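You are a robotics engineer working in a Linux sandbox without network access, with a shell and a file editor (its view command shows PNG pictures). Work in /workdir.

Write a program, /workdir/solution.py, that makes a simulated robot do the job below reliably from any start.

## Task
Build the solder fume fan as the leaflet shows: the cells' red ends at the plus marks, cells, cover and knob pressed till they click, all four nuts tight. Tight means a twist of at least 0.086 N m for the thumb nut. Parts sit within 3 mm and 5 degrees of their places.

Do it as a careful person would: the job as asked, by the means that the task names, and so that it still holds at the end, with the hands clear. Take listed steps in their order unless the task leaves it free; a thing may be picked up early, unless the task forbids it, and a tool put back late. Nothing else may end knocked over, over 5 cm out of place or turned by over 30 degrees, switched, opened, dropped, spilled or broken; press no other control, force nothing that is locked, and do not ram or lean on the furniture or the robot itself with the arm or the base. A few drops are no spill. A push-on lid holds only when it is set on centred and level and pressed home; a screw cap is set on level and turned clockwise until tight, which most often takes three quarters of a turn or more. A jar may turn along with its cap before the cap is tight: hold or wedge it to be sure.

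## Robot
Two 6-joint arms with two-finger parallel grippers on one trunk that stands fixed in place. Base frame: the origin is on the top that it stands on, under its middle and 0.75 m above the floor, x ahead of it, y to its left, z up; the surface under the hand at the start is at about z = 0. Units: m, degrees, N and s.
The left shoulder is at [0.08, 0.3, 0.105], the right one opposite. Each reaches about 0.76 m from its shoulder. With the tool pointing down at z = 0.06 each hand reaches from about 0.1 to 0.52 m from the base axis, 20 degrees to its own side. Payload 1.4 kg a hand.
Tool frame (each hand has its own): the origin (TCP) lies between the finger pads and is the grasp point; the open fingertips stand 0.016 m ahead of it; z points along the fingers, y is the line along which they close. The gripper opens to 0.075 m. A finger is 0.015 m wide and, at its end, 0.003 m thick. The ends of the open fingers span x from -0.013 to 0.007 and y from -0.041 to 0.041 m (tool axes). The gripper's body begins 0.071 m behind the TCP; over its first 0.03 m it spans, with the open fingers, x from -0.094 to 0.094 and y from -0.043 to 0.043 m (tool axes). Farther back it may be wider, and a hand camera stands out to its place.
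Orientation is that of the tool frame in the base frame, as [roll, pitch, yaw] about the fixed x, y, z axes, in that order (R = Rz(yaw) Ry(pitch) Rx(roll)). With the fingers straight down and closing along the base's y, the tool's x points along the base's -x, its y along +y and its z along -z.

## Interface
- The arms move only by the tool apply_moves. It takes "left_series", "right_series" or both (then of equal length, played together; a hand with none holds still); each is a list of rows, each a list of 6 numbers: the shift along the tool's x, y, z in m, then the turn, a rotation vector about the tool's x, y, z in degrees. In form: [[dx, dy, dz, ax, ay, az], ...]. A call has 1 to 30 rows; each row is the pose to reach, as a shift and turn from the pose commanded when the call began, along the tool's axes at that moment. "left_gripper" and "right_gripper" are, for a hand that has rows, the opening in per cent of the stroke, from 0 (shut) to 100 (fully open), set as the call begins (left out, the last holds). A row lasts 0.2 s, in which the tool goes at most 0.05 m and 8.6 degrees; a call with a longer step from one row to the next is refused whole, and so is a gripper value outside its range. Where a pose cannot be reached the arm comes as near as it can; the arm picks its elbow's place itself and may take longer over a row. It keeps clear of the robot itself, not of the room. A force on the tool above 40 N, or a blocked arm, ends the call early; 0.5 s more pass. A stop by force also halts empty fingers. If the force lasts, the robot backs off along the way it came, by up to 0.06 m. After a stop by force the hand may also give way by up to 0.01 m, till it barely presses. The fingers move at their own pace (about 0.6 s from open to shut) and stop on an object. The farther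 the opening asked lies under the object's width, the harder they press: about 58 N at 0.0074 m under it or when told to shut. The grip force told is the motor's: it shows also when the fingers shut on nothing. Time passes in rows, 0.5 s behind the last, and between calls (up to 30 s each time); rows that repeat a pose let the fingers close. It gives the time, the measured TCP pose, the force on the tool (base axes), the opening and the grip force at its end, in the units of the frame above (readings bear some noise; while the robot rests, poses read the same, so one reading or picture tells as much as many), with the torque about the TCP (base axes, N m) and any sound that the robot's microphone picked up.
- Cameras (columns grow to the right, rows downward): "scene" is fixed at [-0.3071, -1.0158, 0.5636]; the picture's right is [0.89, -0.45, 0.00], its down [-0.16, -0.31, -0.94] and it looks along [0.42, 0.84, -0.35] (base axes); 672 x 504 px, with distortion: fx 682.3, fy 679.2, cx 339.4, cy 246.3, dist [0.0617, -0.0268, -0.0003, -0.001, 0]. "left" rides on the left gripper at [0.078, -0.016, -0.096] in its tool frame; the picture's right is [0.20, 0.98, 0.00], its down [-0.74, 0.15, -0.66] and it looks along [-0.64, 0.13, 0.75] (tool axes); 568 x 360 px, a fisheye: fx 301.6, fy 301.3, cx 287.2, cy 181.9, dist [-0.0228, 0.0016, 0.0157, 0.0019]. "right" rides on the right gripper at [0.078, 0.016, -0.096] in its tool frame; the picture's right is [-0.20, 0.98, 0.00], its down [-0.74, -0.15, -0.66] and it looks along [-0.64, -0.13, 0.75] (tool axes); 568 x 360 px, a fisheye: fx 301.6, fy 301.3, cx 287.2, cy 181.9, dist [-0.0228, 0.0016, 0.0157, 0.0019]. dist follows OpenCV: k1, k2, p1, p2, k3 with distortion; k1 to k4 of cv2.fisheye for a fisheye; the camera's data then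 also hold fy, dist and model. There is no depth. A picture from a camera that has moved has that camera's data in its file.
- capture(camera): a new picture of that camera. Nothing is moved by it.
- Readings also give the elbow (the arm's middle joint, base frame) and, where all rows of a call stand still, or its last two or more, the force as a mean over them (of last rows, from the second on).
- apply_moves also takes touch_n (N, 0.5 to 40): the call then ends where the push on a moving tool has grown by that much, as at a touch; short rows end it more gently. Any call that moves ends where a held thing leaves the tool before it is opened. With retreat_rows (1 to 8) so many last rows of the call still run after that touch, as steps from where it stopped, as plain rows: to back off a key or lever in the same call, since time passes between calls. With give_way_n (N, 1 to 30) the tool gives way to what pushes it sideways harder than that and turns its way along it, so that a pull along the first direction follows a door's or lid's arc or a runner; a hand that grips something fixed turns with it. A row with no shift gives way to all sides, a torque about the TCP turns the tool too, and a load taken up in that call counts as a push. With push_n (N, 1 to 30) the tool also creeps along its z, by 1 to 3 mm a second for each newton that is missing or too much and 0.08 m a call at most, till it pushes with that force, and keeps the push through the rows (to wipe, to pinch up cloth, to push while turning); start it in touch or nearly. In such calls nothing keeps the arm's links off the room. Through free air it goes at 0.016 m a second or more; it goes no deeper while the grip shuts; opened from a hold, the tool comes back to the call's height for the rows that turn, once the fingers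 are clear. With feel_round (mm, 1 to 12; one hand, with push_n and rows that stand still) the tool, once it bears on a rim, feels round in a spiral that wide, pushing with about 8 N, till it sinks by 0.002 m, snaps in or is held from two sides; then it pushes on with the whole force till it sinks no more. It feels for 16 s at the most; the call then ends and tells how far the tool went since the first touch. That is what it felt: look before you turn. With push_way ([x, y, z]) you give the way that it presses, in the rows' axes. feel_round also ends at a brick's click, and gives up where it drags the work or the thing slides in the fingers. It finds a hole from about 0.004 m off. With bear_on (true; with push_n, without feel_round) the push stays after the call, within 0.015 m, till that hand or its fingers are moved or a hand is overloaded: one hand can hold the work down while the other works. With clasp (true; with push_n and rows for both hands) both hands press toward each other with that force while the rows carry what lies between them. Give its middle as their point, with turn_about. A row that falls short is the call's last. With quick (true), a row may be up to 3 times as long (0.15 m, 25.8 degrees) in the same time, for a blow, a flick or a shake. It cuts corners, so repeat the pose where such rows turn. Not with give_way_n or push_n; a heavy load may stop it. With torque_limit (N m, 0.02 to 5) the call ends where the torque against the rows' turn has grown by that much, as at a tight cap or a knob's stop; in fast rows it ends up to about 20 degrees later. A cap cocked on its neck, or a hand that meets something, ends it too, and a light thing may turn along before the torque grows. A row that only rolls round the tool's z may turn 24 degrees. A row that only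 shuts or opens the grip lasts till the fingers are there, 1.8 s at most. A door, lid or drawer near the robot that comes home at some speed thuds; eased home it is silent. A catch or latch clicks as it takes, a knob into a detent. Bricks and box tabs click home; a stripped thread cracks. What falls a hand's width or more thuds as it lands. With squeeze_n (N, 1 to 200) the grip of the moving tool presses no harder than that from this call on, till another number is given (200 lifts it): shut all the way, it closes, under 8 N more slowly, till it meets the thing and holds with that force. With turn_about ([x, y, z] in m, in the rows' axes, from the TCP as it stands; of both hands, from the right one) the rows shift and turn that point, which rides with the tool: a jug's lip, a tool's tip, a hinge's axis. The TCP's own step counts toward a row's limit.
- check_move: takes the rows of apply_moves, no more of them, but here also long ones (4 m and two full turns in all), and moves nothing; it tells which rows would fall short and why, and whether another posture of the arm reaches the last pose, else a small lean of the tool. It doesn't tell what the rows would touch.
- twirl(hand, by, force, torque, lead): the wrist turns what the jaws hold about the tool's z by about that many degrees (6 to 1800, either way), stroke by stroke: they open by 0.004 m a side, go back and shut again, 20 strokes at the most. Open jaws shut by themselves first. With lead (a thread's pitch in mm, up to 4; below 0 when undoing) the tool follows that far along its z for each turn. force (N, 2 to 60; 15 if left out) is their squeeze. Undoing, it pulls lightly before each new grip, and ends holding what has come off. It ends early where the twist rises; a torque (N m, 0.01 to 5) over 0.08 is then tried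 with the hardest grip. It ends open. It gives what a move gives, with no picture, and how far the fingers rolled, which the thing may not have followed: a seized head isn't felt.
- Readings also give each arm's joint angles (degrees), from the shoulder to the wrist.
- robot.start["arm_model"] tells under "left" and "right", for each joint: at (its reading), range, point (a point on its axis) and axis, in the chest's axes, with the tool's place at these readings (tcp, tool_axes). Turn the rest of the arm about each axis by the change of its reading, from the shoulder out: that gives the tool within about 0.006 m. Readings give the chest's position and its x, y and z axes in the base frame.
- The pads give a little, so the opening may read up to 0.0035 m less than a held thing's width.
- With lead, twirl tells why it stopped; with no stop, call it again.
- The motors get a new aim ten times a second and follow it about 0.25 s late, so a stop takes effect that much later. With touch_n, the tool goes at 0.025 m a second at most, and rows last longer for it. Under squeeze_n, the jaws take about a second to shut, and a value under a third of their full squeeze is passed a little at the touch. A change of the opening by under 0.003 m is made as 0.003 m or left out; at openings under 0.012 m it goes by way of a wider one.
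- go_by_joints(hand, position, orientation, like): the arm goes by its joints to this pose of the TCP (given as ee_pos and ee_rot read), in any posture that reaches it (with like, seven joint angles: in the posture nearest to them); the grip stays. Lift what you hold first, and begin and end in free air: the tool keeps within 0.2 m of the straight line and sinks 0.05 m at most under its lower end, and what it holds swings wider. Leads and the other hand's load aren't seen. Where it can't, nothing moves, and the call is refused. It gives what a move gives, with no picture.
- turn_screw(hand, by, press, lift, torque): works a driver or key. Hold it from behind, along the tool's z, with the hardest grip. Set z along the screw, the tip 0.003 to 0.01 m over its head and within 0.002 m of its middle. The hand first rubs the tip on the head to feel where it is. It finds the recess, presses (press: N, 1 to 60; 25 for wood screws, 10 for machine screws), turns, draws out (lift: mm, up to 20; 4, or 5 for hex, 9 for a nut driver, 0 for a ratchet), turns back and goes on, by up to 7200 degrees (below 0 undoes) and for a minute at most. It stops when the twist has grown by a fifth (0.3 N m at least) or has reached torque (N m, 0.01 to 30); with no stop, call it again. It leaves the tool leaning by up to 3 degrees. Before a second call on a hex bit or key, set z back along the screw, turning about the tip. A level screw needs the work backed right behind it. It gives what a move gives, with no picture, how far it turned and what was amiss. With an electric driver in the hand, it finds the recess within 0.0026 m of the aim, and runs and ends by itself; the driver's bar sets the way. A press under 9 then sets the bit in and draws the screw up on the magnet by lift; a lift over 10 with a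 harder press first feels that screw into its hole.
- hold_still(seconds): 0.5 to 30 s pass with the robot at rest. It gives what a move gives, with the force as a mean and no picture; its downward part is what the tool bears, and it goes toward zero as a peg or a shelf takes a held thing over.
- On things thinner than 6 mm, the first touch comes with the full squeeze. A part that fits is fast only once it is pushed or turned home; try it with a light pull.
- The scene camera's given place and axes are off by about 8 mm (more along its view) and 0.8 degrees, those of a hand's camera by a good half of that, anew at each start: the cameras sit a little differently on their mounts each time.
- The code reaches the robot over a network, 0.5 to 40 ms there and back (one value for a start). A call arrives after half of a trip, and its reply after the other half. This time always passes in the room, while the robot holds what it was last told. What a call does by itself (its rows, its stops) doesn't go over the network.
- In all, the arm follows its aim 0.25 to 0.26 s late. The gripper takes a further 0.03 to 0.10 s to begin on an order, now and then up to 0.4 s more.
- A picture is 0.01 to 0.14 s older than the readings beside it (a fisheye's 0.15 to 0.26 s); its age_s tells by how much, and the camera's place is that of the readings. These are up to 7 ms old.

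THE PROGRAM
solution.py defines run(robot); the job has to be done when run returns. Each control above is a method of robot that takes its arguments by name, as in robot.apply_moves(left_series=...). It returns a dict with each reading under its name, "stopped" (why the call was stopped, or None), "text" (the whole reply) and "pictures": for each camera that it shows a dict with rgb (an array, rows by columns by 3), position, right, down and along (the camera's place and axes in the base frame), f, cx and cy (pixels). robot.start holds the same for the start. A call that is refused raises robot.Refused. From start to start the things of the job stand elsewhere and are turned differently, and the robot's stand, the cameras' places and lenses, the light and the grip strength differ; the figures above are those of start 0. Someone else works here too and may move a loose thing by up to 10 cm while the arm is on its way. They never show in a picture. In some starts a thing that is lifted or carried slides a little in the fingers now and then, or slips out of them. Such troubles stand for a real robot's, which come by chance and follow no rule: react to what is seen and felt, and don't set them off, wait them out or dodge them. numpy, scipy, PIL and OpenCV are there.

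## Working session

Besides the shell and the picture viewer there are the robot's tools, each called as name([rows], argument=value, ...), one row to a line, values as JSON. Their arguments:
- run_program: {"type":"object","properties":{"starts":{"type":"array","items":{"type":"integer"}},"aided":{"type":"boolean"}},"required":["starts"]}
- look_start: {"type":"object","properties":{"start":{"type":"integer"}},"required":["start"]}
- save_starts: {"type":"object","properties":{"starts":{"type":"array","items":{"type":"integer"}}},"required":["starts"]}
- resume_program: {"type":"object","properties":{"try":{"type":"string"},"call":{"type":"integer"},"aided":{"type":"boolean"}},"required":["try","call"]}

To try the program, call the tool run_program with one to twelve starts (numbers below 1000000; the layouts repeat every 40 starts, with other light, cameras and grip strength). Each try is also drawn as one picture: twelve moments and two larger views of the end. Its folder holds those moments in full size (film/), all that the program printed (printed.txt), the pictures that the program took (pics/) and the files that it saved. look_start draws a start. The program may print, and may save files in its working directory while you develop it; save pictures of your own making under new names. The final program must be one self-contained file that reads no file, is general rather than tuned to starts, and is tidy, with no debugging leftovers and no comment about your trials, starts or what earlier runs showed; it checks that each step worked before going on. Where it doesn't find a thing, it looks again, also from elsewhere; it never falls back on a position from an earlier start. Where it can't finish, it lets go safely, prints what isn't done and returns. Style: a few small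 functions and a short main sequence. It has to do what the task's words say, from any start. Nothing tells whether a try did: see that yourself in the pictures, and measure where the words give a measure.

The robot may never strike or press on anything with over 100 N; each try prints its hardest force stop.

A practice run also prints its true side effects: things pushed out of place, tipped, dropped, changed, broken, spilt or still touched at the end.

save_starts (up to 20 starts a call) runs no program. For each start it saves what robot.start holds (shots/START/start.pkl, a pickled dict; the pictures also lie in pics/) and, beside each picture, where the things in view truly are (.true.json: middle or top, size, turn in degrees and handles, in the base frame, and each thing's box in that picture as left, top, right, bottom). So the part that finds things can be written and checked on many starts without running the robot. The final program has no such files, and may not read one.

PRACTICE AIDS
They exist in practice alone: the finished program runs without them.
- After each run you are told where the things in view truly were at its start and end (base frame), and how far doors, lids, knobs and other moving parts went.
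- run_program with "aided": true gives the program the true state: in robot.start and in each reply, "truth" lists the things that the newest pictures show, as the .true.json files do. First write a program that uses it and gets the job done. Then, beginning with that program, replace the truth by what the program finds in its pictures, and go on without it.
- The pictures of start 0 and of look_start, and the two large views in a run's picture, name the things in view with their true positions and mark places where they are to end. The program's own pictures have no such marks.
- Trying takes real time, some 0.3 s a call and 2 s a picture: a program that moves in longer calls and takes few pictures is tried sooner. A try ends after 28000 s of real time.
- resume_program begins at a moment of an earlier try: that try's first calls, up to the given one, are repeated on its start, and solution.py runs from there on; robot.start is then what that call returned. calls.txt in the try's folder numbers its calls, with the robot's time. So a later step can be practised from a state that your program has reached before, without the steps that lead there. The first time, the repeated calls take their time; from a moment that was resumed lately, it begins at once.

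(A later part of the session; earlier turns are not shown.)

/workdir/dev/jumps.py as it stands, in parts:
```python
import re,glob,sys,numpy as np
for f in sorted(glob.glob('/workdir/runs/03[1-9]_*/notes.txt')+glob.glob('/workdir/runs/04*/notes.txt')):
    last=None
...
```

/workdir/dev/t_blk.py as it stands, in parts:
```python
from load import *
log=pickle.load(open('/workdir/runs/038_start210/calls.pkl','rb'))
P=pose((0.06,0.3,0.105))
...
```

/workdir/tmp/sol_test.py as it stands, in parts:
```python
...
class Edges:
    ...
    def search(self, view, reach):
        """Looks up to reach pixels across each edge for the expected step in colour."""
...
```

```bash
cd /workdir; grep -l CRASH runs/03*/notes.txt; for f in runs/0[23]*/notes.txt; do grep -H -B2 -A7 -E "left the tool|has slipped" $f | grep -E "left the tool|slipped|found|choose|not found" | sed 's|runs/||; s|/notes.txt||' | cut -c1-210; done | head -70
```

```text
027_start0:182 t316 !! Setback: the left hand was stopped (stopped in row 2 (left hand): the held thing left the tool; the commanded pose is now the measured one). @try_step,mount,pick,grip,send
027_start0-182 t316  choose left at[228.5  80.5   0.2]-2 lean 0 head -47 ideal 1.8
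027_start0:249 t422 !! Setback: the right hand was stopped (stopped in row 3 (right hand): the held thing left the tool; the commanded pose is now the measured one). @try_step,mount,pick,grip,send
027_start0-249 t422  choose right at[178.2  84.9   0.3]-0 lean 0 head 75 ideal 0.7
027_start15:178 t305 !! Setback: the left hand was stopped (stopped in row 5 (left hand): the held thing left the tool; the commanded pose is now the measured one). @try_step,mount,pick,grip,send
027_start15-178 t305  choose left at[147.8   3.8   0.3]-0 lean 10 head -75 ideal 2.0
027_start15:186 t318 !! Setback: the left hand was stopped (stopped in row 5 (left hand): the held thing left the tool; the commanded pose is now the measured one). @try_step,mount,pick,grip,send
027_start15-186 t318  choose left at[148.    2.4   0.6]1 lean 10 head -75 ideal 2.0
027_start15:194 t331 !! Setback: the left hand was stopped (stopped in row 2 (left hand): the held thing left the tool; the commanded pose is now the measured one). @try_step,mount,pick,grip,send
027_start15-194 t331  choose left at[146.4   5.7   1. ]2 lean 10 head -73 ideal 2.0
027_start15:232 t391 !! Setback: the right hand was stopped (stopped in row 3 (right hand): the held thing left the tool; the commanded pose is now the measured one). @try_step,mount,pick,grip,send
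027_start15-232 t391  choose right at[ 165.8 -180.     0.5]-3 lean 0 head 102 ideal 5.1
027_start15-248 t0  found spacer at[416.2 277.6   0. ]-0
027_start15-248 t0  choose left at[416.2 277.6   0. ]-0 lean 10 head 30 ideal 5.1
027_start18:216 t372 !! Setback: the left hand was stopped (stopped in row 2 (left hand): the held thing left the tool; the commanded pose is now the measured one). @try_step,mount,pick,grip,send
027_start18-216 t372  choose left at[207.1 -63.3   0.3]0 lean 0 head -75 ideal 0.7
027_start18:247 t423 !! Setback: the left hand was stopped (stopped in row 2 (left hand): the held thing left the tool; the commanded pose is now the measured one). @try_step,mount,pick,grip,send
027_start18-247 t423  choose left at[ 51.7 -99.6  -0. ]-1 lean 0 head -121 ideal 2.5
027_start18:305 t508 !! Setback: the left hand was stopped (stopped in row 1 (left hand): the held thing left the tool; the commanded pose is now the measured one). @try_step,mount,pick,grip,send
027_start18-305 t508  choose left at[ 257.8 -120.1    0.2]-2 lean 0 head -122 ideal 5.3
027_start18:306 t512 !! Setback: the left hand was stopped (stopped in row 1 (left hand): the held thing left the tool; the commanded pose is now the measured one). @try_step,mount,pick,approach,bring,travel,gl
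027_start18-306 t512  choose left at[ 257.8 -120.1    0.2]-2 lean 0 head -17 ideal 5.3
027_start18-313 t0  found spacer at[311.1 -85.4   0. ]0
027_start18-313 t0  choose left at[311.1 -85.4   0. ]0 lean 0 head -135 ideal 5.3
027_start18:328 t565 !! Setback: the left hand was stopped (stopped in row 5 (left hand): the held thing left the tool; the commanded pose is now the measured one). @try_step,mount,pick,grip,send
027_start18-328 t565  choose left at[310.4 -86.7  -0. ]-0 lean 0 head 15 ideal 5.4
027_start18:373 t665 !! Setback: the left hand was stopped (stopped in row 5 (left hand): the held thing left the tool; the commanded pose is now the measured one). @try_step,mount,pick,glide,send
027_start2:167 t293 !! Setback: the left hand was stopped (stopped in row 2 (left hand): the held thing left the tool; the commanded pose is now the measured one). @try_step,mount,pick,grip,send
027_start2-167 t293  choose left at[156.1  57.    0.2]-2 lean 0 head -92 ideal 1.4
027_start2-173 t0  found spacer at[180.1 -80.7  -0. ]0
027_start2-173 t0  choose left at[367.8 -96.8   0.2]-0 lean 10 head -60 ideal 1.4
027_start2:182 t316 !! Setback: the left hand was stopped (stopped in row 2 (left hand): the held thing left the tool; the commanded pose is now the measured one). @try_step,mount,pick,grip,send
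027_start2-182 t316  choose left at[367.5 -96.7   0.4]1 lean 10 head -59 ideal 1.4
027_start2-188 t0  found spacer at[ 406.2 -221.7    0. ]-0
027_start2-188 t0  choose left at[180.  -80.8  -0. ]0 lean 0 head -90 ideal 1.4
027_start2:298 t543 !! Setback: the right hand was stopped (stopped in row 5 (right hand): the held thing left the tool; the commanded pose is now the measured one). @try_step,mount,finish,press_home,move,glide
027_start2-303 t0  found spacer at[439.  334.1   0. ]-0
027_start2-303 t0  choose right at[447.1 -58.7  -0. ]0 lean 20 head 60 ideal 1.4
027_start2:349 t630 !! Setback: the left hand was stopped (stopped in row 2 (left hand): the held thing left the tool; the commanded pose is now the measured one). @try_step,mount,pick,grip,send
027_start24:195 t334 !! Setback: the right hand was stopped (stopped in row 2 (right hand): the held thing left the tool; the commanded pose is now the measured one). @try_step,mount,pick,grip,send
027_start24-195 t334  choose right at[333.2 -66.7   0.3]-3 lean 0 head 42 ideal 1.0
027_start24:230 t389 !! Setback: the right hand was stopped (stopped in row 2 (right hand): the held thing left the tool; the commanded pose is now the measured one). @try_step,mount,pick,grip,send
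027_start24-230 t389  choose right at[ 144.9 -197.4    0.2]-2 lean 0 head 13 ideal 5.1
027_start24:272 t451 !! Setback: the left hand was stopped (stopped in row 4 (left hand): the held thing left the tool; the commanded pose is now the measured one). @try_step,mount,pick,grip,send
027_start24-272 t451  choose left at[152.7 123.    0.5]-0 lean 0 head -30 ideal 0.7
027_start3:289 t612 !! Setback: the right hand was stopped (stopped in row 2 (right hand): the held thing left the tool; the commanded pose is now the measured one). @try_step,mount,pick,grip,send
027_start3-289 t612  choose right at[152.8  19.7   0.2]2 lean 0 head 77 ideal 0.7
027_start3:322 t660 !! Setback: the right hand was stopped (stopped in row 4 (right hand): the held thing left the tool; the commanded pose is now the measured one). @try_step,mount,pick,grip,send
027_start3-322 t660  choose right at[381.1 -96.1   0.2]-4 lean 0 head 41 ideal 1.5
027_start3:359 t713 !! Setback: the right hand was stopped (stopped in row 2 (right hand): the held thing left the tool; the commanded pose is now the measured one). @try_step,mount,pick,grip,send
027_start3-359 t713  choose right at[ 456.2 -173.4    0.2]-0 lean 0 head 90 ideal 4.8
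027_start37:188 t320 !! Setback: the left hand was stopped (stopped in row 2 (left hand): the held thing left the tool; the commanded pose is now the measured one). @try_step,mount,pick,grip,send
027_start37-188 t320  choose left at[152.8 143.8   0.2]1 lean 0 head -89 ideal 1.2
027_start37:226 t380 !! Setback: the right hand was stopped (stopped in row 2 (right hand): the held thing left the tool; the commanded pose is now the measured one). @try_step,mount,pick,grip,send
027_start37-226 t380  choose right at[455.7 -54.3   0.3]-3 lean 0 head 87 ideal 4.8
027_start5:156 t277 !! Setback: the right hand was stopped (stopped in row 3 (right hand): the held thing left the tool; the commanded pose is now the measured one). @try_step,mount,pick,grip,send
027_start5-156 t277  choose right at[ 182.8 -122.     0.2]3 lean 0 head 93 ideal 0.7
027_start5:196 t338 !! Setback: the left hand was stopped (stopped in row 2 (left hand): the held thing left the tool; the commanded pose is now the measured one). @try_step,mount,pick,grip,send
027_start5-196 t338  choose left at[394.5 -54.7   0.3]-3 lean 10 head -48 ideal 1.4
027_start5:234 t394 !! Setback: the right hand was stopped (stopped in row 3 (right hand): the held thing left the tool; the commanded pose is now the measured one). @try_step,mount,pick,grip,send
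027_start5-234 t394  choose right at[498.2 -97.4   0.4]1 lean 0 head 91 ideal 5.0
027_start5-242 t0  found spacer at[411.3 299.3   0. ]-0
027_start5-242 t0  choose left at[411.3 299.3   0. ]-0 lean 0 head -75 ideal 5.0
031_start14:69 t131 !! Setback: the left hand was stopped (stopped in row 5 (left hand): the held thing left the tool; the commanded pose is now the measured one). @try_step,mount,enter,bring,travel,glide,send
031_start14-71 t0  found cell at[435.7 192.4   7.6]49
031_start14-71 t0  choose left at[435.7 192.4   7.6]49 lean 10 head 49 ideal 0.9
036_start208:69 t131 !! Setback: the left hand was stopped (stopped in row 5 (left hand): the held thing left the tool; the commanded pose is now the measured one). @try_step,mount,enter,bring,travel,glide,send
036_start208-71 t0  found cell at[368.  110.2   8.2]-72
036_start208-71 t0  choose left at[368.  110.2   8.2]-72 lean 10 head -72  cost 0.2 ideal 1.6
037_start208:46 t96 !! Setback: the left hand was stopped (stopped in row 5 (left hand): the held thing left the tool; the commanded pose is now the measured one). @try_step,mount,enter,bring,travel,glide,send
```

```bash
cd /workdir; python - <<'E'
import re,glob,numpy as np,pickle
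hs=[]
for f in sorted(glob.glob('runs/038_*/notes.txt')):
    kind=None
    L=open(f).read().split('\n')
    for i,l in enumerate(L):
        m=re.search(r'STEP (\d+) (\w+)',l)
        if m: kind=m[2]
        m=re.search(r'move -1.4 h (\S+)',l)
        if m and kind=='nut': hs.append(float(m[1]))
print(sorted(hs),np.mean(hs),np.std(hs))
for f in sorted(glob.glob('runs/0[23]*/calls.pkl')):
    L=pickle.load(open(f,'rb'))
    for k,l in enumerate(L):
        if 'left the tool' in str(l[3].get('stopped')):
            s='left' if 'left_series' in l[2] else 'right';p=[x for x in L[:k] if s+'_ee_pos' in x[3]][-1][3]
            print(f.split('/')[1],l[0],'from',p[s+'_ee_pos'],'gap',p[s+'_finger_gap'],'to',l[3][s+'_ee_pos'],l[3]['stopped'][:18],len(l[2][s+'_series']),l[3].get('heard'))
E
```

```text
[1.2, 2.2, 2.3, 2.5, 2.8, 2.9, 2.9, 3.0, 3.0, 3.1, 3.1, 3.1, 3.1, 3.1, 3.1, 3.1, 3.2, 3.2, 3.2, 3.2, 3.2, 3.3, 3.3, 3.3, 3.3, 3.3, 3.3, 3.4, 3.4, 3.4, 3.4, 3.4, 3.4, 3.4, 3.4, 3.4, 3.5, 3.5, 3.6, 3.6, 3.6, 3.7, 3.7, 3.7, 3.7, 3.8, 4.2, 4.4, 4.6] 3.2755102040816326 0.5219784232951327
027_start0 182 from [0.2265, 0.0816, 0.0164] gap 0.0259 to [0.2262, 0.0814, 0.0168] stopped in row 2 ( 5 None
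027_start0 249 from [0.1785, 0.0803, 0.0215] gap 0.0248 to [0.1782, 0.08, 0.022] stopped in row 3 ( 5 None
027_start15 178 from [0.141, 0.0015, 0.0213] gap 0.026 to [0.1416, 0.0024, 0.0213] stopped in row 5 ( 5 None
027_start15 186 from [0.1419, 0.0007, 0.021] gap 0.0245 to [0.141, 0.0001, 0.0213] stopped in row 5 ( 5 None
027_start15 194 from [0.1401, 0.0031, 0.0232] gap 0.0245 to [0.1399, 0.0031, 0.0226] stopped in row 2 ( 5 None
027_start15 232 from [0.1608, -0.1754, 0.0168] gap 0.0248 to [0.1605, -0.1753, 0.0168] stopped in row 3 ( 5 None
027_start18 216 from [0.2089, -0.0726, 0.0222] gap 0.0259 to [0.2106, -0.0724, 0.0246] stopped in row 2 ( 5 None
027_start18 247 from [0.048, -0.111, 0.0244] gap 0.0248 to [0.0489, -0.1104, 0.0237] stopped in row 2 ( 5 None
027_start18 305 from [0.2603, -0.1282, 0.0216] gap 0.0248 to [0.2598, -0.1265, 0.0216] stopped in row 1 ( 5 None
027_start18 306 from [0.2598, -0.1265, 0.0216] gap 0.0129 to [0.2597, -0.1256, 0.0227] stopped in row 1 ( 6 None
027_start18 328 from [0.1154, -0.1855, 0.0253] gap 0.0248 to [0.1152, -0.185, 0.0256] stopped in row 5 ( 5 None
027_start18 373 from [0.1224, -0.0644, 0.0228] gap 0.0105 to [0.123, -0.0637, 0.0535] stopped in row 5 ( 5 None
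027_start2 167 from [0.1629, 0.0437, 0.021] gap 0.0259 to [0.1633, 0.0438, 0.021] stopped in row 2 ( 5 None
027_start2 182 from [0.376, -0.0997, 0.0232] gap 0.0248 to [0.3759, -0.0998, 0.0233] stopped in row 2 ( 5 None
027_start2 298 from [0.2903, -0.014, 0.0953] gap 0.0118 to [0.2871, -0.0171, 0.0888] stopped in row 5 ( 7 None
027_start2 349 from [0.1846, 0.003, 0.0225] gap 0.0251 to [0.1842, 0.0036, 0.0208] stopped in row 2 ( 5 None
027_start24 195 from [0.3289, -0.076, 0.0181] gap 0.0249 to [0.3282, -0.0758, 0.0188] stopped in row 2 ( 5 None
027_start24 230 from [0.1405, -0.2042, 0.0188] gap 0.0248 to [0.14, -0.2043, 0.0176] stopped in row 2 ( 5 None
027_start24 272 from [0.1473, 0.1164, 0.02] gap 0.0248 to [0.1479, 0.1164, 0.0211] stopped in row 4 ( 5 None
027_start3 289 from [0.1509, 0.0207, 0.0209] gap 0.0251 to [0.1502, 0.0214, 0.0202] stopped in row 2 ( 5 None
027_start3 322 from [0.3747, -0.0946, 0.0186] gap 0.0249 to [0.3748, -0.0942, 0.0181] stopped in row 4 ( 5 None
027_start3 359 from [0.453, -0.1703, 0.0164] gap 0.0249 to [0.4529, -0.17, 0.0162] stopped in row 2 ( 5 None
027_start37 188 from [0.1485, 0.1513, 0.0193] gap 0.0261 to [0.1485, 0.1517, 0.0188] stopped in row 2 ( 5 None
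027_start37 226 from [0.4419, -0.0511, 0.0173] gap 0.0249 to [0.4424, -0.0511, 0.0175] stopped in row 2 ( 5 None
027_start5 156 from [0.1772, -0.1191, 0.0189] gap 0.0245 to [0.1763, -0.1192, 0.0181] stopped in row 3 ( 5 None
027_start5 196 from [0.389, -0.0565, 0.019] gap 0.025 to [0.3893, -0.0576, 0.0192] stopped in row 2 ( 5 None
027_start5 234 from [0.4951, -0.1014, 0.0186] gap 0.0248 to [0.4944, -0.1001, 0.0209] stopped in row 3 ( 5 None
029_start1 209 from [0.2567, 0.0441, 0.0193] gap 0.0245 to [0.2567, 0.0439, 0.0189] stopped in row 3 ( 5 None
029_start1 221 from [0.2563, 0.0453, 0.0176] gap 0.0248 to [0.2563, 0.0468, 0.0198] stopped in row 3 ( 5 None
029_start10 291 from [0.1713, -0.1568, 0.0271] gap 0.0252 to [0.1716, -0.1573, 0.0271] stopped in row 3 ( 5 None
029_start10 311 from [0.2754, 0.0291, 0.0242] gap 0.0248 to [0.2756, 0.0293, 0.0244] stopped in row 4 ( 5 None
029_start10 336 from [0.255, -0.1022, 0.0187] gap 0.0248 to [0.2546, -0.1021, 0.0175] stopped in row 3 ( 5 None
029_start11 198 from [0.308, -0.0295, 0.0195] gap 0.0246 to [0.3075, -0.03, 0.0194] stopped in row 3 ( 5 None
029_start4 155 from [0.1546, -0.0181, 0.0213] gap 0.0248 to [0.1544, -0.019, 0.0198] stopped in row 3 ( 5 None
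029_start6 166 from [0.0998, 0.0571, 0.0199] gap 0.0259 to [0.1, 0.0574, 0.0191] stopped in row 5 ( 5 None
029_start6 217 from [0.3946, -0.0107, 0.0211] gap 0.0245 to [0.3947, -0.0109, 0.0208] stopped in row 4 ( 5 None
029_start7 178 from [0.1187, -0.1226, 0.0176] gap 0.0258 to [0.1188, -0.1234, 0.0177] stopped in row 3 ( 5 None
029_start8 194 from [0.1004, 0.0111, 0.0229] gap 0.025 to [0.1001, 0.0107, 0.0225] stopped in row 4 ( 5 None
029_start9 205 from [0.1912, -0.1899, 0.0292] gap 0.0251 to [0.1912, -0.1898, 0.0296] stopped in row 3 ( 5 None
030_start12 151 from [0.1235, -0.0737, 0.0187] gap 0.0249 to [0.1238, -0.0735, 0.0189] stopped in row 3 ( 5 None
030_start13 151 from [0.1204, 0.0919, 0.022] gap 0.025 to [0.1198, 0.0924, 0.0213] stopped in row 4 ( 5 None
030_start13 245 from [0.0922, -0.1449, 0.0195] gap 0.0248 to [0.0923, -0.1455, 0.0186] stopped in row 3 ( 5 None
030_start14 215 from [0.257, 0.1208, 0.0173] gap 0.0248 to [0.2572, 0.1211, 0.0173] stopped in row 5 ( 5 None
030_start16 299 from [0.3334, -0.0422, 0.0175] gap 0.0246 to [0.3328, -0.0421, 0.0166] stopped in row 3 ( 5 None
031_start10 191 from [0.1703, -0.1583, 0.0338] gap 0.0211 to [0.1698, -0.157, 0.0329] stopped in row 3 ( 5 None
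031_start10 230 from [0.0606, 0.0802, 0.0225] gap 0.02 to [0.0607, 0.0804, 0.0226] stopped in row 3 ( 5 None
031_start14 69 from [0.3972, 0.2045, 0.0366] gap 0.0171 to [0.3978, 0.2049, 0.1373] stopped in row 5 ( 5 thud
031_start14 183 from [0.3905, 0.0273, 0.0206] gap 0.0199 to [0.3904, 0.0271, 0.0206] stopped in row 5 ( 5 None
031_start15 172 from [0.1429, 0.0073, 0.0193] gap 0.0208 to [0.1427, 0.0072, 0.0182] stopped in row 4 ( 5 None
031_start16 220 from [0.4084, -0.1804, 0.0177] gap 0.0207 to [0.407, -0.1816, 0.0162] stopped in row 4 ( 5 None
031_start3 213 from [0.1762, 0.0782, 0.0205] gap 0.0209 to [0.1762, 0.0781, 0.0195] stopped in row 3 ( 5 None
031_start3 241 from [0.2514, -0.1288, 0.0221] gap 0.0198 to [0.251, -0.1287, 0.022] stopped in row 3 ( 5 None
031_start37 212 from [0.1476, 0.1499, 0.0187] gap 0.02 to [0.1476, 0.15, 0.018] stopped in row 3 ( 5 None
032_start19 166 from [0.1454, 0.1336, 0.0225] gap 0.0201 to [0.1453, 0.134, 0.0216] stopped in row 5 ( 5 None
032_start19 234 from [0.18, -0.2266, 0.0189] gap 0.0209 to [0.1797, -0.2273, 0.0181] stopped in row 4 ( 5 None
032_start21 168 from [0.0639, -0.1561, 0.0202] gap 0.0199 to [0.0638, -0.1565, 0.0199] stopped in row 3 ( 5 None
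032_start21 232 from [0.4842, 0.0021, 0.0185] gap 0.0206 to [0.4847, 0.0015, 0.0187] stopped in row 3 ( 5 None
032_start22 165 from [0.1549, -0.1563, 0.0236] gap 0.0201 to [0.155, -0.1562, 0.0232] stopped in row 4 ( 5 None
032_start23 198 from [0.1117, 0.1326, 0.0198] gap 0.0207 to [0.1111, 0.1329, 0.0193] stopped in row 4 ( 5 None
032_start23 201 from [0.111, 0.1334, 0.0188] gap 0.0178 to [0.111, 0.1325, 0.0197] stopped in row 3 ( 5 None
032_start26 151 from [0.3104, -0.0568, 0.0205] gap 0.02 to [0.3104, -0.0573, 0.0198] stopped in row 4 ( 5 None
032_start27 231 from [0.0874, 0.065, 0.019] gap 0.0214 to [0.0867, 0.0644, 0.0169] stopped in row 5 ( 5 None
032_start27 268 from [0.1306, 0.0855, 0.0185] gap 0.0178 to [0.1305, 0.0854, 0.0186] stopped in row 3 ( 5 None
032_start27 271 from [0.13, 0.0866, 0.018] gap 0.018 to [0.129, 0.0871, 0.0178] stopped in row 5 ( 5 None
032_start27 320 from [0.1465, -0.0447, 0.0222] gap 0.0203 to [0.1464, -0.0444, 0.0209] stopped in row 5 ( 5 None
032_start28 143 from [0.1391, 0.0273, 0.0215] gap 0.0195 to [0.1383, 0.0275, 0.0207] stopped in row 5 ( 5 None
032_start28 176 from [0.1048, -0.161, 0.0216] gap 0.0211 to [0.1052, -0.1627, 0.0212] stopped in row 4 ( 5 None
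032_start28 177 from [0.1052, -0.1627, 0.0212] gap 0.0106 to [0.1067, -0.162, 0.0224] stopped in row 3 ( 5 None
032_start28 180 from [0.109, -0.1621, 0.0229] gap 0.0179 to [0.1085, -0.162, 0.0216] stopped in row 4 ( 5 None
032_start28 212 from [0.2221, 0.1939, 0.0199] gap 0.0205 to [0.2216, 0.1937, 0.0189] stopped in row 4 ( 5 None
032_start28 242 from [0.275, 0.1161, 0.0205] gap 0.0179 to [0.2746, 0.1168, 0.0206] stopped in row 5 ( 5 None
032_start28 247 from [0.2754, 0.1164, 0.0203] gap 0.0179 to [0.2752, 0.1161, 0.0203] stopped in row 3 ( 5 None
035_start0 145 from [0.1795, 0.0808, 0.0231] gap 0.0212 to [0.1798, 0.0815, 0.0223] stopped in row 3 ( 5 None
035_start1 220 from [0.0925, 0.0003, 0.0203] gap 0.0204 to [0.092, 0.0006, 0.0196] stopped in row 3 ( 5 None
035_start2 179 from [0.1391, -0.1401, 0.0249] gap 0.0176 to [0.1392, -0.1397, 0.024] stopped in row 3 ( 5 None
035_start2 206 from [0.3753, -0.0767, 0.021] gap 0.0209 to [0.3753, -0.0769, 0.0197] stopped in row 5 ( 5 None
035_start30 184 from [0.2643, 0.139, 0.0194] gap 0.0209 to [0.2644, 0.1393, 0.0191] stopped in row 4 ( 5 None
035_start32 155 from [0.3213, -0.0792, 0.0193] gap 0.0186 to [0.3216, -0.0793, 0.0181] stopped in row 5 ( 5 None
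035_start32 158 from [0.3218, -0.0796, 0.0181] gap 0.018 to [0.3211, -0.0788, 0.0184] stopped in row 3 ( 5 None
035_start32 215 from [0.1981, -0.2317, 0.018] gap 0.0177 to [0.1981, -0.2317, 0.018] stopped in row 3 ( 5 None
035_start32 239 from [0.4185, -0.2482, 0.0169] gap 0.0204 to [0.4179, -0.2482, 0.0159] stopped in row 4 ( 5 None
035_start32 242 from [0.4166, -0.2491, 0.0157] gap 0.0183 to [0.4165, -0.2487, 0.0157] stopped in row 4 ( 5 None
035_start33 174 from [0.2467, -0.1317, 0.0197] gap 0.0182 to [0.2456, -0.1312, 0.0183] stopped in row 5 ( 5 None
035_start34 194 from [0.1652, -0.0594, 0.0225] gap 0.0186 to [0.1652, -0.0586, 0.0208] stopped in row 5 ( 5 None
035_start34 220 from [0.0353, -0.0909, 0.0233] gap 0.0179 to [0.0353, -0.0915, 0.0234] stopped in row 5 ( 5 None
035_start36 151 from [0.0879, -0.1225, 0.0195] gap 0.0176 to [0.0879, -0.1226, 0.0195] stopped in row 5 ( 5 None
035_start36 210 from [0.2025, -0.1603, 0.0193] gap 0.0209 to [0.2026, -0.1602, 0.0185] stopped in row 4 ( 5 None
035_start36 234 from [0.1418, 0.1604, 0.0267] gap 0.0203 to [0.142, 0.1604, 0.0254] stopped in row 5 ( 5 None
035_start36 237 from [0.1426, 0.1602, 0.0247] gap 0.0178 to [0.1426, 0.1603, 0.0247] stopped in row 3 ( 5 None
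035_start38 238 from [0.0557, -0.0591, 0.0258] gap 0.0208 to [0.0562, -0.0575, 0.0241] stopped in row 3 ( 5 None
036_start204 229 from [0.1489, -0.0183, 0.0197] gap 0.0178 to [0.1491, -0.0186, 0.0196] stopped in row 4 ( 5 None
036_start208 69 from [0.3544, 0.1074, 0.034] gap 0.017 to [0.3543, 0.1095, 0.1327] stopped in row 5 ( 5 thud
036_start208 227 from [0.426, -0.0741, 0.0169] gap 0.018 to [0.4256, -0.0739, 0.016] stopped in row 4 ( 5 None
036_start212 148 from [0.1233, -0.0721, 0.0203] gap 0.0201 to [0.1224, -0.0726, 0.0187] stopped in row 4 ( 5 None
036_start212 149 from [0.1224, -0.0726, 0.0187] gap 0.0112 to [0.1232, -0.0729, 0.0189] stopped in row 3 ( 5 None
036_start270 202 from [0.2995, 0.205, 0.0196] gap 0.0202 to [0.2994, 0.2049, 0.0189] stopped in row 4 ( 5 None
037_start203 167 from [0.1561, 0.0226, 0.0197] gap 0.0176 to [0.1555, 0.0227, 0.0205] stopped in row 5 ( 5 None
037_start203 286 from [0.3911, -0.2514, 0.0188] gap 0.0198 to [0.3911, -0.2516, 0.0183] stopped in row 4 ( 5 None
037_start208 46 from [0.3929, 0.1048, 0.0333] gap 0.017 to [0.3926, 0.1061, 0.1212] stopped in row 5 ( 5 None
037_start208 197 from [0.1016, 0.0119, 0.0236] gap 0.018 to [0.1022, 0.0116, 0.0223] stopped in row 4 ( 5 None
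037_start210 157 from [0.2033, -0.1185, 0.0193] gap 0.0197 to [0.2031, -0.1185, 0.019] stopped in row 3 ( 5 None
037_start210 259 from [0.0578, 0.1084, 0.023] gap 0.018 to [0.0579, 0.1085, 0.0227] stopped in row 3 ( 5 None
037_start210 291 from [0.0856, 0.1477, 0.0245] gap 0.0207 to [0.0866, 0.1492, 0.0253] stopped in row 5 ( 5 None
037_start213 68 from [0.3786, 0.1643, 0.0336] gap 0.0171 to [0.3783, 0.165, 0.1292] stopped in row 5 ( 5 None
037_start213 177 from [0.3701, -0.067, 0.0178] gap 0.018 to [0.3722, -0.0664, 0.0211] stopped in row 5 ( 5 None
037_start223 142 from [0.3396, -0.0154, 0.0209] gap 0.0215 to [0.3394, -0.0156, 0.0199] stopped in row 5 ( 5 None
037_start223 175 from [0.1542, -0.0934, 0.0238] gap 0.0201 to [0.1543, -0.0924, 0.022] stopped in row 4 ( 5 None
037_start223 229 from [0.0738, 0.0469, 0.0235] gap 0.0178 to [0.0743, 0.0463, 0.0234] stopped in row 3 ( 5 None
037_start223 232 from [0.0749, 0.0467, 0.0233] gap 0.0178 to [0.0767, 0.0476, 0.0234] stopped in row 3 ( 5 None
037_start231 210 from [0.392, -0.1106, 0.0269] gap 0.0108 to [0.3911, -0.1128, 0.1367] stopped in row 6 ( 6 None
037_start231 224 from [0.1766, 0.0401, 0.0202] gap 0.0211 to [0.1762, 0.0406, 0.0187] stopped in row 4 ( 5 None
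037_start237 188 from [0.146, 0.1503, 0.0193] gap 0.0199 to [0.1458, 0.1493, 0.0187] stopped in row 3 ( 5 None
037_start25 168 from [0.1715, 0.0707, 0.0201] gap 0.0199 to [0.1713, 0.0708, 0.0189] stopped in row 3 ( 5 None
037_start25 194 from [0.1731, -0.0358, 0.0209] gap 0.0206 to [0.1719, -0.0356, 0.0205] stopped in row 4 ( 5 None
037_start27 226 from [0.1461, -0.0441, 0.022] gap 0.0203 to [0.1458, -0.0428, 0.0203] stopped in row 4 ( 5 None
037_start69 200 from [0.1535, 0.0515, 0.0215] gap 0.0204 to [0.1537, 0.0511, 0.0194] stopped in row 4 ( 5 None
037_start69 818 from [0.314, -0.1219, 0.1174] gap 0.0155 to [0.3287, -0.1544, 0.1197] stopped in row 9 ( 9 None
038_start210 151 from [0.2045, -0.1201, 0.0176] gap 0.0173 to [0.2031, -0.1189, 0.0174] stopped in row 2 ( 5 None
038_start210 222 from [0.2294, -0.1367, 0.029] gap 0.0184 to [0.2298, -0.137, 0.0289] stopped in row 5 ( 5 None
038_start210 243 from [0.278, 0.0247, 0.0251] gap 0.0204 to [0.2782, 0.0252, 0.0235] stopped in row 4 ( 5 None
038_start210 246 from [0.277, 0.0245, 0.0255] gap 0.0177 to [0.2767, 0.0242, 0.0258] stopped in row 3 ( 5 None
038_start231 216 from [0.1178, -0.2239, 0.0159] gap 0.0207 to [0.1176, -0.2236, 0.0154] stopped in row 4 ( 5 None
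038_start335 186 from [0.1439, 0.0079, 0.0201] gap 0.0209 to [0.1447, 0.0076, 0.0191] stopped in row 3 ( 5 None
038_start336 240 from [0.1073, -0.165, 0.0185] gap 0.021 to [0.1061, -0.1658, 0.0179] stopped in row 5 ( 5 None
038_start337 203 from [0.1719, 0.108, 0.019] gap 0.0178 to [0.1716, 0.1084, 0.0188] stopped in row 4 ( 5 None
038_start337 228 from [0.422, -0.1606, 0.0193] gap 0.0196 to [0.4218, -0.1605, 0.0177] stopped in row 5 ( 5 None
038_start339 167 from [0.1759, -0.0145, 0.0247] gap 0.0198 to [0.1758, -0.0137, 0.0227] stopped in row 3 ( 5 None
038_start339 191 from [0.1435, 0.1337, 0.0203] gap 0.0179 to [0.1436, 0.1336, 0.0201] stopped in row 3 ( 5 None
038_start339 216 from [0.1803, -0.2385, 0.0161] gap 0.0211 to [0.1808, -0.2393, 0.0157] stopped in row 4 ( 5 None
038_start340 203 from [0.2079, 0.059, 0.0187] gap 0.02 to [0.208, 0.0593, 0.0177] stopped in row 3 ( 5 None
038_start340 206 from [0.2077, 0.06, 0.0173] gap 0.0176 to [0.2074, 0.0598, 0.0172] stopped in row 3 ( 5 None
038_start341 164 from [0.0647, -0.1571, 0.0218] gap 0.02 to [0.0646, -0.1558, 0.0199] stopped in row 3 ( 5 None
038_start342 208 from [0.1953, -0.1734, 0.0177] gap 0.0181 to [0.1951, -0.1732, 0.0175] stopped in row 3 ( 5 None
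038_start348 222 from [0.2751, 0.1163, 0.0216] gap 0.0207 to [0.2745, 0.1163, 0.0206] stopped in row 5 ( 5 None
038_start69 271 from [0.4049, 0.1056, 0.0356] gap 0.0591 to [0.4057, 0.1052, 0.1305] stopped in row 5 ( 5 None
```

```bash
cd /workdir; grep -E -B9 -A1 "move -1.4 h (1.2|4.6|4.4)" runs/038_*/notes.txt | sed 's|runs/038_start||; s|/notes.txt||; s/base \([0-9./]*\) at\[[^]]*\][-0-9]*/b\1/' | cut -c1-170; cat src/f_find.py
```

```text
231-529 t1072 STEP 15 nut cpu 133 rss 295
231-529 t1072  choose left at[131.  235.1  -0.3]0 lean -30 head -30  cost 1.9 ideal 0.4
231-533 t0   approach l f0.61 nut 0.93/40 at[130.9 234.8  -0.3]0  miss[-0.4 1.2 -39.7|0.0 -0.1 0.1] trim[0.0 0.0 -1.0
231-535 t0   approach l f0.51 nut 0.84/43 at[131.3 234.7  -0.3]0  miss[0.6 1.2 -11.5|-0.0 0.0 0.1] trim[0.0 0.7 -0.4
231-537 t0   approach l f0.34 nut 0.88/44 at[131.7 235.1  -0.3]0  miss[1.5 0.6 0.0|-0.1 0.1 0.2] trim[0.7 0.8 -0.3
231-538 t1093    grip 0.0 -> 15.6 55N
231-539 t0   pick l f0.48 nut 0.80/31 in[0.1 0.2 0.0|0.0 -0.0 0.0]  
231-543 t0   enter l f0.93 nut 0.90/31 in[0.1 0.2 0.2|0.0 0.0 0.0] b0.96/99  
231-545 t0   enter l f0.92 nut 0.82/31 in[0.1 0.2 0.2|0.0 0.0 0.0] b0.96/90  
231:546 t1106    move -1.4 h 1.2 [0.9, -1.7, 2.1] gap 15.6
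231-547 t1108    stroke angle -25 by 25 h 1.04 None [0.04, -0.02, 0.04]
--
346-326 t0 STEP 12 nut cpu 73 rss 293
346-326 t0  choose left at[126.8  85.9   0. ]-0 lean 0 head -90  cost 0.8 ideal 0.5
346-329 t0   approach l f0.74 nut 0.65/46 at[126.6  86.7   0. ]-1  miss[0.6 2.1 -39.7|0.3 -0.1 -0.6] trim[0.0 0.0 -1.0
346-331 t0   approach l f0.76 nut 0.66/48 at[126.4  86.7   0. ]-1  miss[0.7 0.5 -13.0|0.2 -0.2 -0.6] trim[0.2 0.3 -1.3
346-333 t0   approach l f0.56 nut 0.75/49 at[126.6  86.6   0. ]-1  miss[0.3 0.9 0.2|0.4 -0.2 -0.2] trim[0.2 0.8 -1.3
346-334 t533    grip 0.0 -> 15.9 50N
346-335 t0   pick l f0.72 nut 0.70/37 in[-0.0 -0.0 -0.1|-0.0 -0.1 -0.0]  
346-339 t0   enter l f0.96 nut 0.60/37 in[-0.1 -0.0 -0.4|-0.0 -0.1 -0.0] b0.00/0  
346-341 t0   enter l f0.91 nut 0.59/37 in[-0.1 -0.0 -0.4|-0.0 -0.1 -0.0] b0.77/161  
346:342 t544    move -1.4 h 4.6 [2.7, -2.6, 4.7] gap 15.9
346-344 t0   enter l f0.88 nut 0.58/37 in[-0.1 -0.0 -0.4|-0.0 -0.1 -0.0] b0.00/0  lastmiss[-0.3 0.1 -0.0|0.0 0.0 0.0]
346:345 t549    move -1.4 h 4.4 [3.5, -4.1, 5.6] gap 15.9
346-346 t553    stroke angle -115 by 115 h 3.99 None [-0.09, -0.06, 0.02]
# ---------------------------------------------------------------- finding things

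FIELD = np.array([(-0.12, -0.44), (0.58, 0.44)])
SYMMETRY = {'base': 360, 'case': 360, 'cell': 360, 'cover': 180, 'fan': 90, 'frame': 90, 'filter': 90, 'guard': 90,
            'knob': 0, 'spacer': 0, 'nut': 0}
SOUGHT = {  # grid size, height of the plane searched over the part's origin, colours that tell it, weight of its dark marks
    'base': (3, 17, ('slab', 'black', 'red'), 0), 'cover': (2, 14, ('teal',), 0), 'fan': (2, 24, ('black', 'white'), 0),
    'frame': (2, 11, ('orange',), 0), 'guard': (1, 5, ('white',), 0.8), 'cell': (2, 3, ('green', 'red'), 0),
    'filter': (2, 6, ('foam',), 0), 'nut': (1, 12, ('brass',), 0.5), 'knob': (2, 11, ('yellow',), 0),
    'spacer': (2, 6, ('blue',), 0), 'case': (3, 50, ('steel',), 1)}
SHADING = {  # how much darker and brighter than its usual value a colour may show
    'white': (0.45, 0.25), 'table': (0.7, 0.25), 'black': (2, 0.25), 'foam': (2, 0.55), 'slab': (0.45, 0.25)}


def field_grid(cell, height):
    x, y = np.meshgrid(*(np.arange(low, high, cell) for low, high in FIELD.T), indexing='ij')
    return np.stack([x, y, np.full_like(x, height)], -1)


def darkness(brightness):
    return cv2.GaussianBlur(brightness, (0, 0), 2.5) - brightness


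def likeness(shades, colour):
    if colour == 'mark':
        return np.clip(darkness(shades[..., 0]) / 0.15, -1, 1)
    brighter, hue = shades[..., 0] - COLOURS[colour][0], np.array(COLOURS[colour][1:], np.float32)
    down, up = SHADING.get(colour, (1, 0.25))
    depth = np.linalg.norm(hue)
    along = hue / depth if depth else np.array([1, 0], np.float32)
    off = shades[..., 1:] - hue
    misfit = ((brighter - np.clip(brighter, -down, up)) / 0.2) ** 2
    misfit += (off @ along / (0.06 + 0.3 * depth)) ** 2 + (off @ (along[::-1] * (1, -1)) / (0.09 + 0.07 * depth)) ** 2
    return np.exp(-0.5 * misfit)


def chart(views, grid, colours):
    """How much each place of the grid looks like each colour."""
    sums, seen = dict.fromkeys(colours, 0), 1e-6
    for view in views:
        shades, weight = view.shades_at(grid)
        seen = seen + weight
        for colour in colours:
            sums[colour] = sums[colour] + weight * likeness(shades, colour)
    return {colour: (total / (seen + 0.03)).astype(np.float32) for colour, total in sums.items()}


@functools.cache
def stencils(kind):
    """Weights over a part seen from above, for each of its telling colours."""
    solids, (cell, _, colours, marks) = SOLIDS[kind], SOUGHT[kind]
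    cell *= MM
    n = int((max(np.linalg.norm(solid.points[:, :2], axis=1).max() for solid in solids) + 10 * MM) / cell)
    along = (np.arange(3 * (2 * n + 1)) - 3 * n - 1) * cell / 3
    rays = np.stack([*np.meshgrid(along, along, indexing='ij'), np.full((len(along),) * 2, -5.0)], -1)
    rays /= np.linalg.norm(rays, axis=-1, keepdims=True)
    which = cast([(solid, np.eye(4)) for solid in solids], 5 * UP, rays.reshape(-1, 3))[1].reshape(rays.shape[:2])
    shown = np.array([solid.colour for solid in solids] + ['table'])[which]
    away = cv2.distanceTransform((which < 0).astype(np.uint8), cv2.DIST_L2, 3) * cell / 3
    *masks, rim, marked = (cv2.resize(mask.astype(np.float32), (2 * n + 1,) * 2, interpolation=cv2.INTER_AREA) for mask in (
        *(shown == colour for colour in colours), (away > 3 * MM) & (away < 10 * MM), np.isin(shown, ('slot', 'hole'))))
    shares = np.array([mask.sum() for mask in masks]) ** 0.25
    shares *= (1 - marks) / shares.sum()
    weights = {colour: mask / mask.sum() * share for colour, mask, share in zip(colours, masks, shares)}
    weights[colours[0]] -= 0.8 * shares[0] * rim / rim.sum()
    if marks:
        weights['mark'] = -marks * darkness(marked) / np.abs(darkness(marked)).sum()
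    return weights


def candidates(kind, views, count, low):
    """The places that look most like this kind of part, as (score, pose)."""
    cell, weights = SOUGHT[kind][0] * MM, stencils(kind)
    grid = field_grid(cell, (low + SOUGHT[kind][1]) * MM)
    looks, n = chart(views, grid, weights), len(weights[SOUGHT[kind][2][0]])
    best, best_yaw = np.full(grid.shape[:2], -1.0), np.zeros(grid.shape[:2])
    for yaw in np.arange(0, max(SYMMETRY[kind], 1), {'base': 6, 'case': 2}.get(kind, 10)):
        spin = cv2.getRotationMatrix2D((n // 2, n // 2), yaw, 1)
        score = sum(cv2.filter2D(looks[c], -1, cv2.warpAffine(weights[c], spin, (n, n))) for c in weights)
        best_yaw[score > best], best = yaw, np.maximum(score, best)
    found = []
    for _ in range(count):
        i = np.unravel_index(best.argmax(), best.shape)
        found.append((best[i], flat_pose((*grid[i][:2], low * MM), best_yaw[i])))
        best[np.linalg.norm(grid - grid[i], axis=-1) < max(0.3 * n * cell, 12 * MM)] = -1
    return found
```

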